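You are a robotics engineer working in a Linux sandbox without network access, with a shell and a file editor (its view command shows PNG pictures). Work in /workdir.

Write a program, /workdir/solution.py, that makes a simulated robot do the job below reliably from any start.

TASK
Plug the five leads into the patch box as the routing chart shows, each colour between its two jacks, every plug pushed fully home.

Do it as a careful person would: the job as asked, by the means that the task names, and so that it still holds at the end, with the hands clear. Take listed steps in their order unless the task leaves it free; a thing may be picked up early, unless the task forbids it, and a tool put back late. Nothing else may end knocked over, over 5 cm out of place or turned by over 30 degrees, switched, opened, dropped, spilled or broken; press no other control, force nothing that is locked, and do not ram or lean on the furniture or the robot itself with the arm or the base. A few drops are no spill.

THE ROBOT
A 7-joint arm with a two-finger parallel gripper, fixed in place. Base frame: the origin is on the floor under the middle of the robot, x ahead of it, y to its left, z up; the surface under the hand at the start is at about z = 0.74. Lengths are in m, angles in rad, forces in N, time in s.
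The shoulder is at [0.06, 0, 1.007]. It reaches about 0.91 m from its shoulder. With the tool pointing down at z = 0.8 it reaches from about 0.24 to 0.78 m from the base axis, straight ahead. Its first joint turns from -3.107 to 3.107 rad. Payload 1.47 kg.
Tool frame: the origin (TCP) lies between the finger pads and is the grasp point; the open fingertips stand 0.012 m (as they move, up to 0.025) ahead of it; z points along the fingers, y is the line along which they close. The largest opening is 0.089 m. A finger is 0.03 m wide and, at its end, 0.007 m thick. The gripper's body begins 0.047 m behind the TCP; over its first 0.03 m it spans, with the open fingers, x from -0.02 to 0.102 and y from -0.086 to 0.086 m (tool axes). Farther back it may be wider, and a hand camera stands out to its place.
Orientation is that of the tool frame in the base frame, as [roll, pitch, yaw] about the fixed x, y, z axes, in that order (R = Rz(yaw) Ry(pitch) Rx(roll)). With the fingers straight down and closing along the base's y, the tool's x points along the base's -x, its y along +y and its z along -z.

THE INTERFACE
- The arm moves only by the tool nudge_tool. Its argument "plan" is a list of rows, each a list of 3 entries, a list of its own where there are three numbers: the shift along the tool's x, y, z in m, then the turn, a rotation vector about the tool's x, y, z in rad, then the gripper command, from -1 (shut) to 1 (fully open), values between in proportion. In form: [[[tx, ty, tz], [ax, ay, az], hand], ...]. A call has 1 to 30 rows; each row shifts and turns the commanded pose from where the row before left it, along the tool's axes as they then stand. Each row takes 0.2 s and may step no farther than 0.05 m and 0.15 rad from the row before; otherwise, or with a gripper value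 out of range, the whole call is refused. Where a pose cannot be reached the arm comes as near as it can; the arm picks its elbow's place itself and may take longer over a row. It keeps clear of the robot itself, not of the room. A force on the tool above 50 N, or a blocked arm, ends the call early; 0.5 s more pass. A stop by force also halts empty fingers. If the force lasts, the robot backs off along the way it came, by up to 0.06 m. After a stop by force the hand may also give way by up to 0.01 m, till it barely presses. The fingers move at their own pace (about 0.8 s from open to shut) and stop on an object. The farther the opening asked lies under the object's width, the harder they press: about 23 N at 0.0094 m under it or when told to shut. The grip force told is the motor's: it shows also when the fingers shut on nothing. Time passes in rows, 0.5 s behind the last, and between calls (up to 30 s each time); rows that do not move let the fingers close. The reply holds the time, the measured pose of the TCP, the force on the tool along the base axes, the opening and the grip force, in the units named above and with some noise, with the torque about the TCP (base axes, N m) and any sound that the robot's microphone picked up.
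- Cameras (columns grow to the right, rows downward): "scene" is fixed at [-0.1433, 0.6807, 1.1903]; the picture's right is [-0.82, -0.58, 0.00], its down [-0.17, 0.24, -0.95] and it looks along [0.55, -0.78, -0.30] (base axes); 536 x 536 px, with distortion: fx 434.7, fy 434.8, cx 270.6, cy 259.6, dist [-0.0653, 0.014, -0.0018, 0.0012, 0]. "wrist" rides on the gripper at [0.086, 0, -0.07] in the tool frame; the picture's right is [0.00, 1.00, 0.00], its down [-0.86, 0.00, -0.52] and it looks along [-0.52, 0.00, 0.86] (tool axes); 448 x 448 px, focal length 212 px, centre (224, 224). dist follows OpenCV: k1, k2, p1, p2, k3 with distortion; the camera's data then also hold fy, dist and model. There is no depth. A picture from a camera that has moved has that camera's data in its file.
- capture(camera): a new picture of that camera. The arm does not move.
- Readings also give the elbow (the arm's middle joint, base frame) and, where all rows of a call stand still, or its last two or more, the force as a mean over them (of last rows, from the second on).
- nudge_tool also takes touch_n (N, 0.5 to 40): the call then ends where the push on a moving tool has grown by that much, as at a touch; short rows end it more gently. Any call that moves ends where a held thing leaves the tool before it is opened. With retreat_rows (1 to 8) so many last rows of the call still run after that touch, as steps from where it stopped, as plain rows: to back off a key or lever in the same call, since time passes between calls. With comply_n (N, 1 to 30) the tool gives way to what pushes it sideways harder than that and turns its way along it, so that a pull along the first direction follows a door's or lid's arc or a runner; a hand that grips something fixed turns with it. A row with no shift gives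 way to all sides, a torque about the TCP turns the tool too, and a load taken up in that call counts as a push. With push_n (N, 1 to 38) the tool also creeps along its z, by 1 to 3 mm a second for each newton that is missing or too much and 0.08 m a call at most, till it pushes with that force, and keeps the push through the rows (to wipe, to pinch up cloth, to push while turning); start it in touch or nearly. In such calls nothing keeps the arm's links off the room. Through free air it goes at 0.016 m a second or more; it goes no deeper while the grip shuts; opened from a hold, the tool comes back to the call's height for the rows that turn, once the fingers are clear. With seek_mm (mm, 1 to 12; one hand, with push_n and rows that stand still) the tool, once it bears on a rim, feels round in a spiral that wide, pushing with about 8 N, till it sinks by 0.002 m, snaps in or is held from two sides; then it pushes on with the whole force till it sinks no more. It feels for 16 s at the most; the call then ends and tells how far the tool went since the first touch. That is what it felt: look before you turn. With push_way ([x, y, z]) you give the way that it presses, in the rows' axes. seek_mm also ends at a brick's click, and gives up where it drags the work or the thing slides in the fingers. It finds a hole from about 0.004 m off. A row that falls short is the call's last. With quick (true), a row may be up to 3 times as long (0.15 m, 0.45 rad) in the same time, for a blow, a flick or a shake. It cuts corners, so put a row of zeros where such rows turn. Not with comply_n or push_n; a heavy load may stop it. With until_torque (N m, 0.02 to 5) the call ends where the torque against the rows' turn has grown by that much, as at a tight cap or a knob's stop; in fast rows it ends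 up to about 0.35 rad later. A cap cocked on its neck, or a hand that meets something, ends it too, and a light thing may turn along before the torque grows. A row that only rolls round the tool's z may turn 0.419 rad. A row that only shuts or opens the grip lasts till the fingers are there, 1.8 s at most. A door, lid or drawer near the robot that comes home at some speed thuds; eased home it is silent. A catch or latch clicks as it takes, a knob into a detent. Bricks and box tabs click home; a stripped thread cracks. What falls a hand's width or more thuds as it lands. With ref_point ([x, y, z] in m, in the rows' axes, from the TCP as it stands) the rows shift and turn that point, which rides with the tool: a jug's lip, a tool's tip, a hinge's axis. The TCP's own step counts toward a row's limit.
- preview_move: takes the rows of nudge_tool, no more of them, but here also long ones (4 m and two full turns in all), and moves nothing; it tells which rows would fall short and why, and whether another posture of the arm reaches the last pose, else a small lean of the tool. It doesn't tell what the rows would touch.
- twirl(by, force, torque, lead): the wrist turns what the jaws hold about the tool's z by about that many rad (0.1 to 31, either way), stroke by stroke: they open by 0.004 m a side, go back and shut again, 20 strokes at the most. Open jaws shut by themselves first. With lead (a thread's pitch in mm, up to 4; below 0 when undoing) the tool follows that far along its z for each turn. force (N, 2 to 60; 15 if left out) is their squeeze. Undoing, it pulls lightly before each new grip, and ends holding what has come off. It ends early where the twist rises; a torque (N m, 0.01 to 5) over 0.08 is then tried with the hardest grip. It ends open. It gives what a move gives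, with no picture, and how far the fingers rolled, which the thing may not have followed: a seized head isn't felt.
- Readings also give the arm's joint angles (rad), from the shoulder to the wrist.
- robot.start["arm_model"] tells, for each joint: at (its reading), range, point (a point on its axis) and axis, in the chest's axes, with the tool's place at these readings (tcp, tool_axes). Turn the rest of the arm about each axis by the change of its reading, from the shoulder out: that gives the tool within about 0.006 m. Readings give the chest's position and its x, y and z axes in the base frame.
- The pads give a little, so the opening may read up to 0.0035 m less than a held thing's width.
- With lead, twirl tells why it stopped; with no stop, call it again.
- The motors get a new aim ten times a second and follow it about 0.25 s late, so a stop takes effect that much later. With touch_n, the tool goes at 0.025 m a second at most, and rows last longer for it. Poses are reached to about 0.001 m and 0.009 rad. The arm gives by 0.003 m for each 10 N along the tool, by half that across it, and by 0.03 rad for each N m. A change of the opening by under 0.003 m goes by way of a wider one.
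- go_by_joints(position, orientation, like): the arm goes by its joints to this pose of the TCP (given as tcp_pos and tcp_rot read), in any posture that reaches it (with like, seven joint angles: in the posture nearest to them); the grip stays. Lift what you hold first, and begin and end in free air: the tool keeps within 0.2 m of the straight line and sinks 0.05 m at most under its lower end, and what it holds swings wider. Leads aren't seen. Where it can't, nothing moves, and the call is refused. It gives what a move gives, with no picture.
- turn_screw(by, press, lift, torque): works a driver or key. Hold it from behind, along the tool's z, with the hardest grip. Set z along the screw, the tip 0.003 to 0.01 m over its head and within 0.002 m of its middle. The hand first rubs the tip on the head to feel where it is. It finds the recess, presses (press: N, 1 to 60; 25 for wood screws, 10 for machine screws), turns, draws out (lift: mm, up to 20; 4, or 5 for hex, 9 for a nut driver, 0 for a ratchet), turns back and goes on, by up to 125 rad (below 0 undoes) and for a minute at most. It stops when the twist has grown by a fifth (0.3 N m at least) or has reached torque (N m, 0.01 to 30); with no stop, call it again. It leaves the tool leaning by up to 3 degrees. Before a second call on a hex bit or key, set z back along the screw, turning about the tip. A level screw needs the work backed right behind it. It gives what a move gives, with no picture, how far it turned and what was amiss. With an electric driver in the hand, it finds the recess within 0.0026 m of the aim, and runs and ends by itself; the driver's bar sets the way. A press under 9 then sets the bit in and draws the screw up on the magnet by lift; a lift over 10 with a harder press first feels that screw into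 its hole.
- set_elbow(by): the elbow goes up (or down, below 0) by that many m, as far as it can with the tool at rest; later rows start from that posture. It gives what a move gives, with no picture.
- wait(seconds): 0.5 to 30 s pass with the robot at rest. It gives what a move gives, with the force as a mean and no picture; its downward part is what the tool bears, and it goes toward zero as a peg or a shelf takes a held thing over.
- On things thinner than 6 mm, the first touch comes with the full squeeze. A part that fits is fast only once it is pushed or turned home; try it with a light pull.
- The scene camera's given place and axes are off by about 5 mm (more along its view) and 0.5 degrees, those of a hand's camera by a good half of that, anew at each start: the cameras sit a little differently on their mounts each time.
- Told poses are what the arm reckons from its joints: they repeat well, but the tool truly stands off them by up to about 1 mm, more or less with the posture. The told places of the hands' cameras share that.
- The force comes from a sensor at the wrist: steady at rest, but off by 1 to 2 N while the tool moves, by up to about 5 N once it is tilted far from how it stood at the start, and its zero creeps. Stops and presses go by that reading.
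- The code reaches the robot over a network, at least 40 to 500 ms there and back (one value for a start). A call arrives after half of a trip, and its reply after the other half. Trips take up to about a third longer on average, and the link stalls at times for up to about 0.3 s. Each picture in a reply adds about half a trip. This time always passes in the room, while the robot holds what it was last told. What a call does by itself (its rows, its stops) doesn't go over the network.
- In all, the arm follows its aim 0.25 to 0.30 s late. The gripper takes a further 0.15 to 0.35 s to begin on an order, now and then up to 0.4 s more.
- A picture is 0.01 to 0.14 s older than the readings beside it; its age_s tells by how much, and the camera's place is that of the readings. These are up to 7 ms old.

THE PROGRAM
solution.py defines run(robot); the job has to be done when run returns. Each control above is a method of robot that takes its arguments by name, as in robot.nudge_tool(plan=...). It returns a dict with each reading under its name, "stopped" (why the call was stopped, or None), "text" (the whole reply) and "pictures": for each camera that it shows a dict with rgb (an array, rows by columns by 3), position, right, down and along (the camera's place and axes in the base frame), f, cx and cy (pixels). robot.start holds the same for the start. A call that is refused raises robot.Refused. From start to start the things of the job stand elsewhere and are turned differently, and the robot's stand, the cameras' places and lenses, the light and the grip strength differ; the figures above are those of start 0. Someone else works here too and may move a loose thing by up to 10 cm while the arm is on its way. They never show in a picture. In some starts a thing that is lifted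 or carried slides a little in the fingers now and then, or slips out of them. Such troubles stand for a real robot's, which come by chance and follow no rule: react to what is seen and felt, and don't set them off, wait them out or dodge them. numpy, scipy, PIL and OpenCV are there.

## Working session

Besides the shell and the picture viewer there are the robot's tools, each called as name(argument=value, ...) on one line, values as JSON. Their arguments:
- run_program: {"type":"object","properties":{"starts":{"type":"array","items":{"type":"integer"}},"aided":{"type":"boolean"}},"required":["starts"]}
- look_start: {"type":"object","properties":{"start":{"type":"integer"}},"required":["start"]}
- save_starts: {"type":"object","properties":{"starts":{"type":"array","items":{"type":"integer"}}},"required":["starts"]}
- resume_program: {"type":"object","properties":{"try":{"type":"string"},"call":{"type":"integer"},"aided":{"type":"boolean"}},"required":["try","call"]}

Start 0 reads:
time: 0.0
tcp_pos: [0.2975, -0.2999, 1.0949]
tcp_rot: [-3.142, 0.0, 3.141]
ft_force: [0.0, 0.0, 0.0]
torque: [0.0, 0.0, 0.0]
gripper_width: 0.0888
finger_force: 0.1
joint angles: [-0.873, -0.321, -0.023, 2.0, -0.007, 1.463, 2.248]
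elbow: [0.0318, 0.032, 1.3019]
chest position: [-0.0001, 0.0, 1.007]
chest axes: [[1.0, 0.0, 0.0], [0.0, 1.0, 0.0], [0.0, 0.0, 1.0]]
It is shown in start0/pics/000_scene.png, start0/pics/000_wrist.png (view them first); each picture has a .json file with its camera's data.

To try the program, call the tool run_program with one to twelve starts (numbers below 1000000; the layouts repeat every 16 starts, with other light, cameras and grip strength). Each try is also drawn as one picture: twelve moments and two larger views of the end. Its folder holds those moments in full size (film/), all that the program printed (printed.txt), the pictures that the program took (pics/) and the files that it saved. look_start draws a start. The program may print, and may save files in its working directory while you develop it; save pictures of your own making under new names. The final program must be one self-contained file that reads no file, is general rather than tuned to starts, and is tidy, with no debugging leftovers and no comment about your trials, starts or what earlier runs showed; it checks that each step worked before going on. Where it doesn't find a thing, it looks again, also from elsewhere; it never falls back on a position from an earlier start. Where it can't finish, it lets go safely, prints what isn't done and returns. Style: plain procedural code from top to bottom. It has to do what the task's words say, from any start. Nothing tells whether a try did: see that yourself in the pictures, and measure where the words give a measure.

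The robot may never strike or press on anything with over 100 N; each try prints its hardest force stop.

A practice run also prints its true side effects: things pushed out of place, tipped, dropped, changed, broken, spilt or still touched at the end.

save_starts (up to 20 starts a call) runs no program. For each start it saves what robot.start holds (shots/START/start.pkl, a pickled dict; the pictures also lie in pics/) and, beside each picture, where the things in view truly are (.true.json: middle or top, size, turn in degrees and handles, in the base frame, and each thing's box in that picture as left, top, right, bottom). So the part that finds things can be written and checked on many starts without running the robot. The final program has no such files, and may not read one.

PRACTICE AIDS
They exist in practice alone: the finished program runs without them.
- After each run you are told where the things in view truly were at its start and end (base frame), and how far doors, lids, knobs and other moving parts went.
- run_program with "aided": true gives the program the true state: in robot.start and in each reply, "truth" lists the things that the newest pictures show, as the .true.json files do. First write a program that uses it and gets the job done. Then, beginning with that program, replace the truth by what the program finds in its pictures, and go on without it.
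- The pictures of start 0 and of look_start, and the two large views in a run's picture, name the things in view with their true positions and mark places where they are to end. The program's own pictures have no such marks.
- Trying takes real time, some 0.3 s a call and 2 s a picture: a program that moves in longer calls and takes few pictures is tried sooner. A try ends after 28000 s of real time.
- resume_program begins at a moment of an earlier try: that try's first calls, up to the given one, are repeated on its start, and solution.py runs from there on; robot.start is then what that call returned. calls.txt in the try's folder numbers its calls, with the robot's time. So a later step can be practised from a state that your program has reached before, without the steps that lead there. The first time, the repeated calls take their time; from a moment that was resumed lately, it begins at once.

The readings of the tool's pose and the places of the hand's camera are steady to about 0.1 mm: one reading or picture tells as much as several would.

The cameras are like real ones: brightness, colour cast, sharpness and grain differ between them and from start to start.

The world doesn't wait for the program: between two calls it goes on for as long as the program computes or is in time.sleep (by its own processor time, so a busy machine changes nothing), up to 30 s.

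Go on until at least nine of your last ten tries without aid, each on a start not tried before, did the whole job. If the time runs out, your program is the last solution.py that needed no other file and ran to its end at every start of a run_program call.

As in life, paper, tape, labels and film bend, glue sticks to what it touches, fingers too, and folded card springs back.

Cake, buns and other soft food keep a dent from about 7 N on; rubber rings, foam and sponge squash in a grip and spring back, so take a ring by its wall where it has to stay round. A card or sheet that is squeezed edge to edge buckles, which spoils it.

```bash
cd /workdir; ls -laR . | head -50; cat start0/pics/*.json; nproc; free -g; python3 -c "import cv2, numpy, scipy; print(cv2.__version__, numpy.__version__, scipy.__version__)"
```

```text
.:
total 16
drwxr-xr-x  4 agent agent 4096 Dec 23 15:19 .
drwxr-xr-x 22 root  root  4096 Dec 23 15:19 ..
drwxr-xr-x  2 agent agent 4096 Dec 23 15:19 pics
drwxr-xr-x  3 agent agent 4096 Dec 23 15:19 start0

./pics:
total 8
drwxr-xr-x 2 agent agent 4096 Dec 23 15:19 .
drwxr-xr-x 4 agent agent 4096 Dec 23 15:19 ..

./start0:
total 12
drwxr-xr-x 3 agent agent 4096 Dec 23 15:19 .
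drwxr-xr-x 4 agent agent 4096 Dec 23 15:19 ..
drwxr-xr-x 2 agent agent 4096 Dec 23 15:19 pics

./start0/pics:
total 620
drwxr-xr-x 2 agent agent   4096 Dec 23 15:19 .
drwxr-xr-x 3 agent agent   4096 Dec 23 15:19 ..
-rw-r--r-- 1 agent agent    278 Jan  1  1970 000_scene.json
-rw-r--r-- 1 agent agent 382036 Jan  1  1970 000_scene.png
-rw-r--r-- 1 agent agent    197 Jan  1  1970 000_wrist.json
-rw-r--r-- 1 agent agent 231636 Jan  1  1970 000_wrist.png
{"position": [-0.1433, 0.6807, 1.1903], "right": [-0.8166, -0.5772, 0.0], "down": [-0.1714, 0.2425, -0.9549], "along": [0.5512, -0.7798, -0.2969], "f": 434.7, "cx": 270.6, "cy": 259.6, "fy": 434.8, "dist": [-0.0653, 0.014, -0.0018, 0.0012, 0], "model": "radial", "age_s": 0.102}{"position": [0.2108, -0.3004, 1.1648], "right": [0.0007, 1.0, -0.0014], "down": [0.8562, 0.0003, 0.5166], "along": [0.5166, -0.0016, -0.8562], "f": 211.5, "cx": 224.0, "cy": 224.0, "age_s": 0.039}2
               total        used        free      shared  buff/cache   available
Mem:               3           0           3           0           0           3
Swap:              0           0           0
4.12.0 2.3.5 1.16.1
```

View /workdir/start0/pics/000_scene.png

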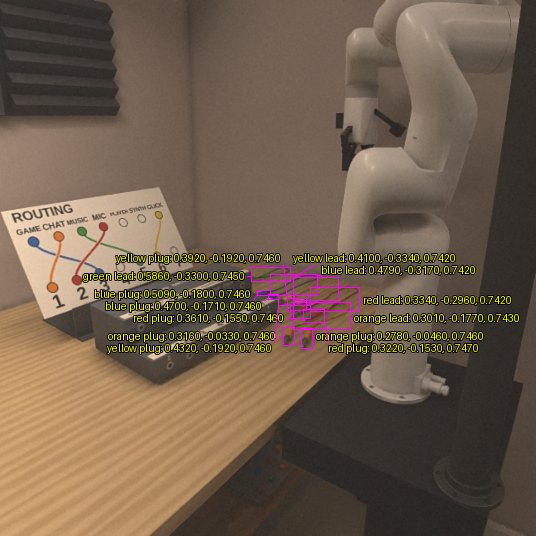

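View /workdir/start0/pics/000_wrist.png

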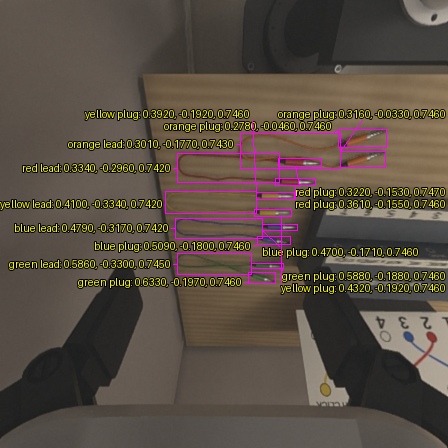

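save_starts(starts=[0,1,2,3,4,5,6,7,8,9,10,11,12,13,14,15])

```text
shots/0: start.pkl, pics/000_scene.true.json, pics/000_wrist.true.json
shots/1: start.pkl, pics/000_scene.true.json, pics/000_wrist.true.json
shots/2: start.pkl, pics/000_scene.true.json, pics/000_wrist.true.json
shots/3: start.pkl, pics/000_scene.true.json, pics/000_wrist.true.json
shots/4: start.pkl, pics/000_scene.true.json, pics/000_wrist.true.json
shots/5: start.pkl, pics/000_scene.true.json, pics/000_wrist.true.json
shots/6: start.pkl, pics/000_scene.true.json, pics/000_wrist.true.json
shots/7: start.pkl, pics/000_scene.true.json, pics/000_wrist.true.json
shots/8: start.pkl, pics/000_scene.true.json, pics/000_wrist.true.json
shots/9: start.pkl, pics/000_scene.true.json, pics/000_wrist.true.json
shots/10: start.pkl, pics/000_scene.true.json, pics/000_wrist.true.json
shots/11: start.pkl, pics/000_scene.true.json, pics/000_wrist.true.json
shots/12: start.pkl, pics/000_scene.true.json, pics/000_wrist.true.json
shots/13: start.pkl, pics/000_scene.true.json, pics/000_wrist.true.json
shots/14: start.pkl, pics/000_scene.true.json, pics/000_wrist.true.json
shots/15: start.pkl, pics/000_scene.true.json, pics/000_wrist.true.json
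```

```bash
cd /workdir; ls -R shots/0; cat shots/0/pics/*.true.json; python3 -c "
import pickle
d=pickle.load(open('shots/0/start.pkl','rb'))
for k,v in d.items():
    if k=='pictures':
        for c,p in v.items(): print(c,{a:(b.shape if hasattr(b,'shape') and a=='rgb' else b) for a,b in p.items()})
    else: print(k,v)
"
```

```text
shots/0:
pics
start.pkl

shots/0/pics:
000_scene.json
000_scene.png
000_scene.true.json
000_wrist.json
000_wrist.png
000_wrist.true.json
{"time_s": 0.0, "things": [{"name": "blue lead", "centre": [0.479, -0.317, 0.742], "corners": [[0.457, -0.405, 0.742], [0.489, -0.407, 0.742], [0.501, -0.218, 0.746], [0.469, -0.21, 0.746]], "top_z": 0.746, "box": [270, 274, 317, 295]}, {"name": "blue plug", "centre": [0.47, -0.171, 0.746], "size": [0.013, 0.013, 0.082], "yaw": -6.0, "tilt": 90, "foot_top_z": [0.74, 0.753], "box": [268, 294, 278, 299]}, {"name": "blue plug", "centre": [0.509, -0.18, 0.746], "size": [0.013, 0.013, 0.082], "yaw": 174.0, "tilt": 90, "foot_top_z": [0.74, 0.753], "box": [257, 290, 270, 295]}, {"name": "orange lead", "centre": [0.301, -0.177, 0.743], "corners": [[0.282, -0.262, 0.743], [0.308, -0.265, 0.745], [0.328, -0.07, 0.746], [0.29, -0.083, 0.746]], "top_z": 0.746, "box": [293, 302, 350, 329]}, {"name": "orange plug", "centre": [0.278, -0.046, 0.746], "size": [0.013, 0.013, 0.082], "yaw": -158.0, "tilt": 90, "foot_top_z": [0.74, 0.753], "box": [301, 328, 312, 348]}, {"name": "orange plug", "centre": [0.316, -0.033, 0.746], "size": [0.013, 0.013, 0.082], "yaw": -148.0, "tilt": 90, "foot_top_z": [0.74, 0.753], "box": [282, 327, 294, 345]}, {"name": "green lead", "centre": [0.586, -0.33, 0.745], "corners": [[0.558, -0.408, 0.742], [0.592, -0.417, 0.742], [0.618, -0.233, 0.746], [0.587, -0.227, 0.746]], "top_z": 0.75, "box":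 [251, 267, 290, 281]}, {"name": "green plug", "centre": [0.588, -0.188, 0.746], "size": [0.013, 0.013, 0.082], "yaw": 177.0, "tilt": 90, "foot_top_z": [0.74, 0.753]}, {"name": "green plug", "centre": [0.633, -0.197, 0.746], "size": [0.013, 0.013, 0.082], "yaw": 155.0, "tilt": 90, "foot_top_z": [0.74, 0.753]}, {"name": "red lead", "centre": [0.334, -0.296, 0.742], "corners": [[0.311, -0.383, 0.742], [0.342, -0.387, 0.742], [0.359, -0.194, 0.746], [0.32, -0.192, 0.746]], "top_z": 0.746, "box": [310, 287, 359, 311]}, {"name": "red plug", "centre": [0.322, -0.153, 0.747], "size": [0.013, 0.013, 0.082], "yaw": -10.0, "tilt": 90, "foot_top_z": [0.739, 0.754], "box": [303, 309, 324, 322]}, {"name": "red plug", "centre": [0.361, -0.155, 0.746], "size": [0.013, 0.013, 0.082], "yaw": -157.0, "tilt": 90, "foot_top_z": [0.74, 0.753], "box": [290, 305, 310, 318]}, {"name": "yellow lead", "centre": [0.41, -0.334, 0.742], "corners": [[0.392, -0.231, 0.746], [0.395, -0.418, 0.742], [0.424, -0.42, 0.742], [0.432, -0.231, 0.746]], "top_z": 0.746, "box": [293, 277, 338, 300]}, {"name": "yellow plug", "centre": [0.392, -0.192, 0.746], "size": [0.013, 0.013, 0.082], "yaw": -169.0, "tilt": 90, "foot_top_z": [0.74, 0.753], "box": [287, 298, 306, 310]}, {"name": "yellow plug", "centre": [0.432, -0.192, 0.746], "size": [0.013, 0.013, 0.082], "yaw": -136.0, "tilt": 90, "foot_top_z": [0.74, 0.753], "box": [278, 295, 294, 305]}]}{"time_s": 0.0, "things": [{"name": "blue lead", "centre": [0.479, -0.317, 0.742], "corners": [[0.457, -0.405, 0.742], [0.489, -0.407, 0.742], [0.501, -0.218, 0.746], [0.469, -0.21, 0.746]], "top_z": 0.746, "box": [175, 218, 262, 238]}, {"name": "blue plug", "centre": [0.47, -0.171, 0.746], "size": [0.013, 0.013, 0.082], "yaw": -6.0, "tilt": 90, "foot_top_z": [0.74, 0.753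], "box": [262, 224, 297, 230]}, {"name": "blue plug", "centre": [0.509, -0.18, 0.746], "size": [0.013, 0.013, 0.082], "yaw": 174.0, "tilt": 90, "foot_top_z": [0.74, 0.753], "box": [257, 236, 290, 244]}, {"name": "orange lead", "centre": [0.301, -0.177, 0.743], "corners": [[0.282, -0.262, 0.743], [0.308, -0.265, 0.745], [0.328, -0.07, 0.746], [0.29, -0.083, 0.746]], "top_z": 0.746, "box": [240, 133, 340, 168]}, {"name": "orange plug", "centre": [0.278, -0.046, 0.746], "size": [0.013, 0.013, 0.082], "yaw": -158.0, "tilt": 90, "foot_top_z": [0.74, 0.753], "box": [338, 129, 386, 147]}, {"name": "orange plug", "centre": [0.316, -0.033, 0.746], "size": [0.013, 0.013, 0.082], "yaw": -148.0, "tilt": 90, "foot_top_z": [0.74, 0.753], "box": [340, 151, 385, 167]}, {"name": "green lead", "centre": [0.586, -0.33, 0.745], "corners": [[0.558, -0.408, 0.742], [0.592, -0.417, 0.742], [0.618, -0.233, 0.746], [0.587, -0.227, 0.746]], "top_z": 0.75, "box": [177, 253, 251, 274]}, {"name": "green plug", "centre": [0.588, -0.188, 0.746], "size": [0.013, 0.013, 0.082], "yaw": 177.0, "tilt": 90, "foot_top_z": [0.74, 0.753], "box": [251, 263, 283, 268]}, {"name": "green plug", "centre": [0.633, -0.197, 0.746], "size": [0.013, 0.013, 0.082], "yaw": 155.0, "tilt": 90, "foot_top_z": [0.74, 0.753], "box": [248, 272, 275, 283]}, {"name": "red lead", "centre": [0.334, -0.296, 0.742], "corners": [[0.311, -0.383, 0.742], [0.342, -0.387, 0.742], [0.359, -0.194, 0.746], [0.32, -0.192, 0.746]], "top_z": 0.746, "box": [177, 153, 279, 182]}, {"name": "red plug", "centre": [0.322, -0.153, 0.747], "size": [0.013, 0.013, 0.082], "yaw": -10.0, "tilt": 90, "foot_top_z": [0.739, 0.754], "box": [278, 158, 321, 166]}, {"name": "red plug", "centre": [0.361, -0.155, 0.746], "size": [0.013, 0.013, 0.082], "yaw": -157.0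, "tilt": 90, "foot_top_z": [0.74, 0.753], "box": [275, 178, 315, 185]}, {"name": "yellow lead", "centre": [0.41, -0.334, 0.742], "corners": [[0.392, -0.231, 0.746], [0.395, -0.418, 0.742], [0.424, -0.42, 0.742], [0.432, -0.231, 0.746]], "top_z": 0.746, "box": [165, 191, 256, 213]}, {"name": "yellow plug", "centre": [0.392, -0.192, 0.746], "size": [0.013, 0.013, 0.082], "yaw": -169.0, "tilt": 90, "foot_top_z": [0.74, 0.753], "box": [256, 192, 294, 199]}, {"name": "yellow plug", "centre": [0.432, -0.192, 0.746], "size": [0.013, 0.013, 0.082], "yaw": -136.0, "tilt": 90, "foot_top_z": [0.74, 0.753], "box": [254, 209, 291, 216]}]}stopped None
text time: 0.0
tcp_pos: [0.2975, -0.2999, 1.0949]
tcp_rot: [-3.142, 0.0, 3.141]
ft_force: [0.0, 0.0, 0.0]
torque: [0.0, 0.0, 0.0]
gripper_width: 0.0888
finger_force: 0.1
joint angles: [-0.873, -0.321, -0.023, 2.0, -0.007, 1.463, 2.248]
elbow: [0.0318, 0.032, 1.3019]
chest position: [-0.0001, 0.0, 1.007]
chest axes: [[1.0, 0.0, 0.0], [0.0, 1.0, 0.0], [0.0, 0.0, 1.0]]
time 0.0
tcp_pos [0.2975, -0.2999, 1.0949]
tcp_rot [-3.142, 0.0, 3.141]
ft_force [0.0, 0.0, 0.0]
torque [0.0, 0.0, 0.0]
gripper_width 0.0888
finger_force 0.1
joint angles [-0.873, -0.321, -0.023, 2.0, -0.007, 1.463, 2.248]
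elbow [0.0318, 0.032, 1.3019]
chest position [-0.0001, 0.0, 1.007]
chest axes [[1.0, 0.0, 0.0], [0.0, 1.0, 0.0], [0.0, 0.0, 1.0]]
scene {'position': array([-0.1433,  0.6807,  1.1903]), 'right': array([-0.8166, -0.5772,  0.    ]), 'down': array([-0.1714,  0.2425, -0.9549]), 'along': array([ 0.5512, -0.7798, -0.2969]), 'f': 434.7, 'cx': 270.6, 'cy': 259.6, 'fy': 434.8, 'dist': array([-0.0653,  0.014 , -0.0018,  0.0012,  0.    ]), 'model': 'radial', 'age_s': 0.102, 'rgb': (536, 536, 3)}
wrist {'position': array([ 0.2108, -0.3004,  1.1648]), 'right': array([ 7.0e-04,  1.0e+00, -1.4e-03]), 'down': array([8.562e-01, 3.000e-04, 5.166e-01]), 'along': array([ 0.5166, -0.0016, -0.8562]), 'f': 211.5, 'cx': 224.0, 'cy': 224.0, 'age_s': 0.039, 'rgb': (448, 448, 3)}
arm_model {'at': [-0.87232, -0.32062, -0.02339, 1.99945, -0.0075, 1.46224, 2.24833], 'range': [[-3.05433, 3.05433], [-2.02458, 2.05949], [-3.05433, 3.05433], [-0.05236, 3.15905], [-3.05433, 3.05433], [-1.65806, 3.10669], [-3.05433, 3.05433]], 'point': [[0.06, 0.0, 0.0], [0.06, 0.0, 0.0], [0.0006, 0.0707, 0.2781], [0.0317, 0.0318, 0.2946], [0.2498, -0.2405, 0.3347], [0.2498, -0.2405, 0.3347], [0.2975, -0.2997, 0.2378]], 'axis': [[0.0, 0.0, 1.0], [0.7658, 0.6431, 0.0], [-0.2027, 0.2414, 0.949], [0.7798, 0.6259, 0.0074], [0.6229, -0.7748, -0.1078], [0.7793, 0.6266, -0.0002], [0.0002, -0.0005, -1.0]], 'slides': [False, False, False, False, False, False, False], 'tcp': [0.2975, -0.2998, 0.088], 'tool_axes': [[-1.0, 0.0004, -0.0002], [0.0004, 1.0, -0.0005], [0.0002, -0.0005, -1.0]]}
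```

```bash
cd /workdir; mkdir -p v; python3 -c "
import cv2,numpy as np
for cam in ['scene','wrist']:
  for h in range(2):
    ims=[cv2.imread(f'shots/{i}/pics/000_{cam}.png') for i in range(h*8,h*8+8)]
    ims.append(ims[0]*0)
    cv2.imwrite(f'v/{cam}{h}.png',np.vstack([np.hstack(ims[r*3:r*3+3]) for r in range(3)]))
"
```

```text
(no output)
```

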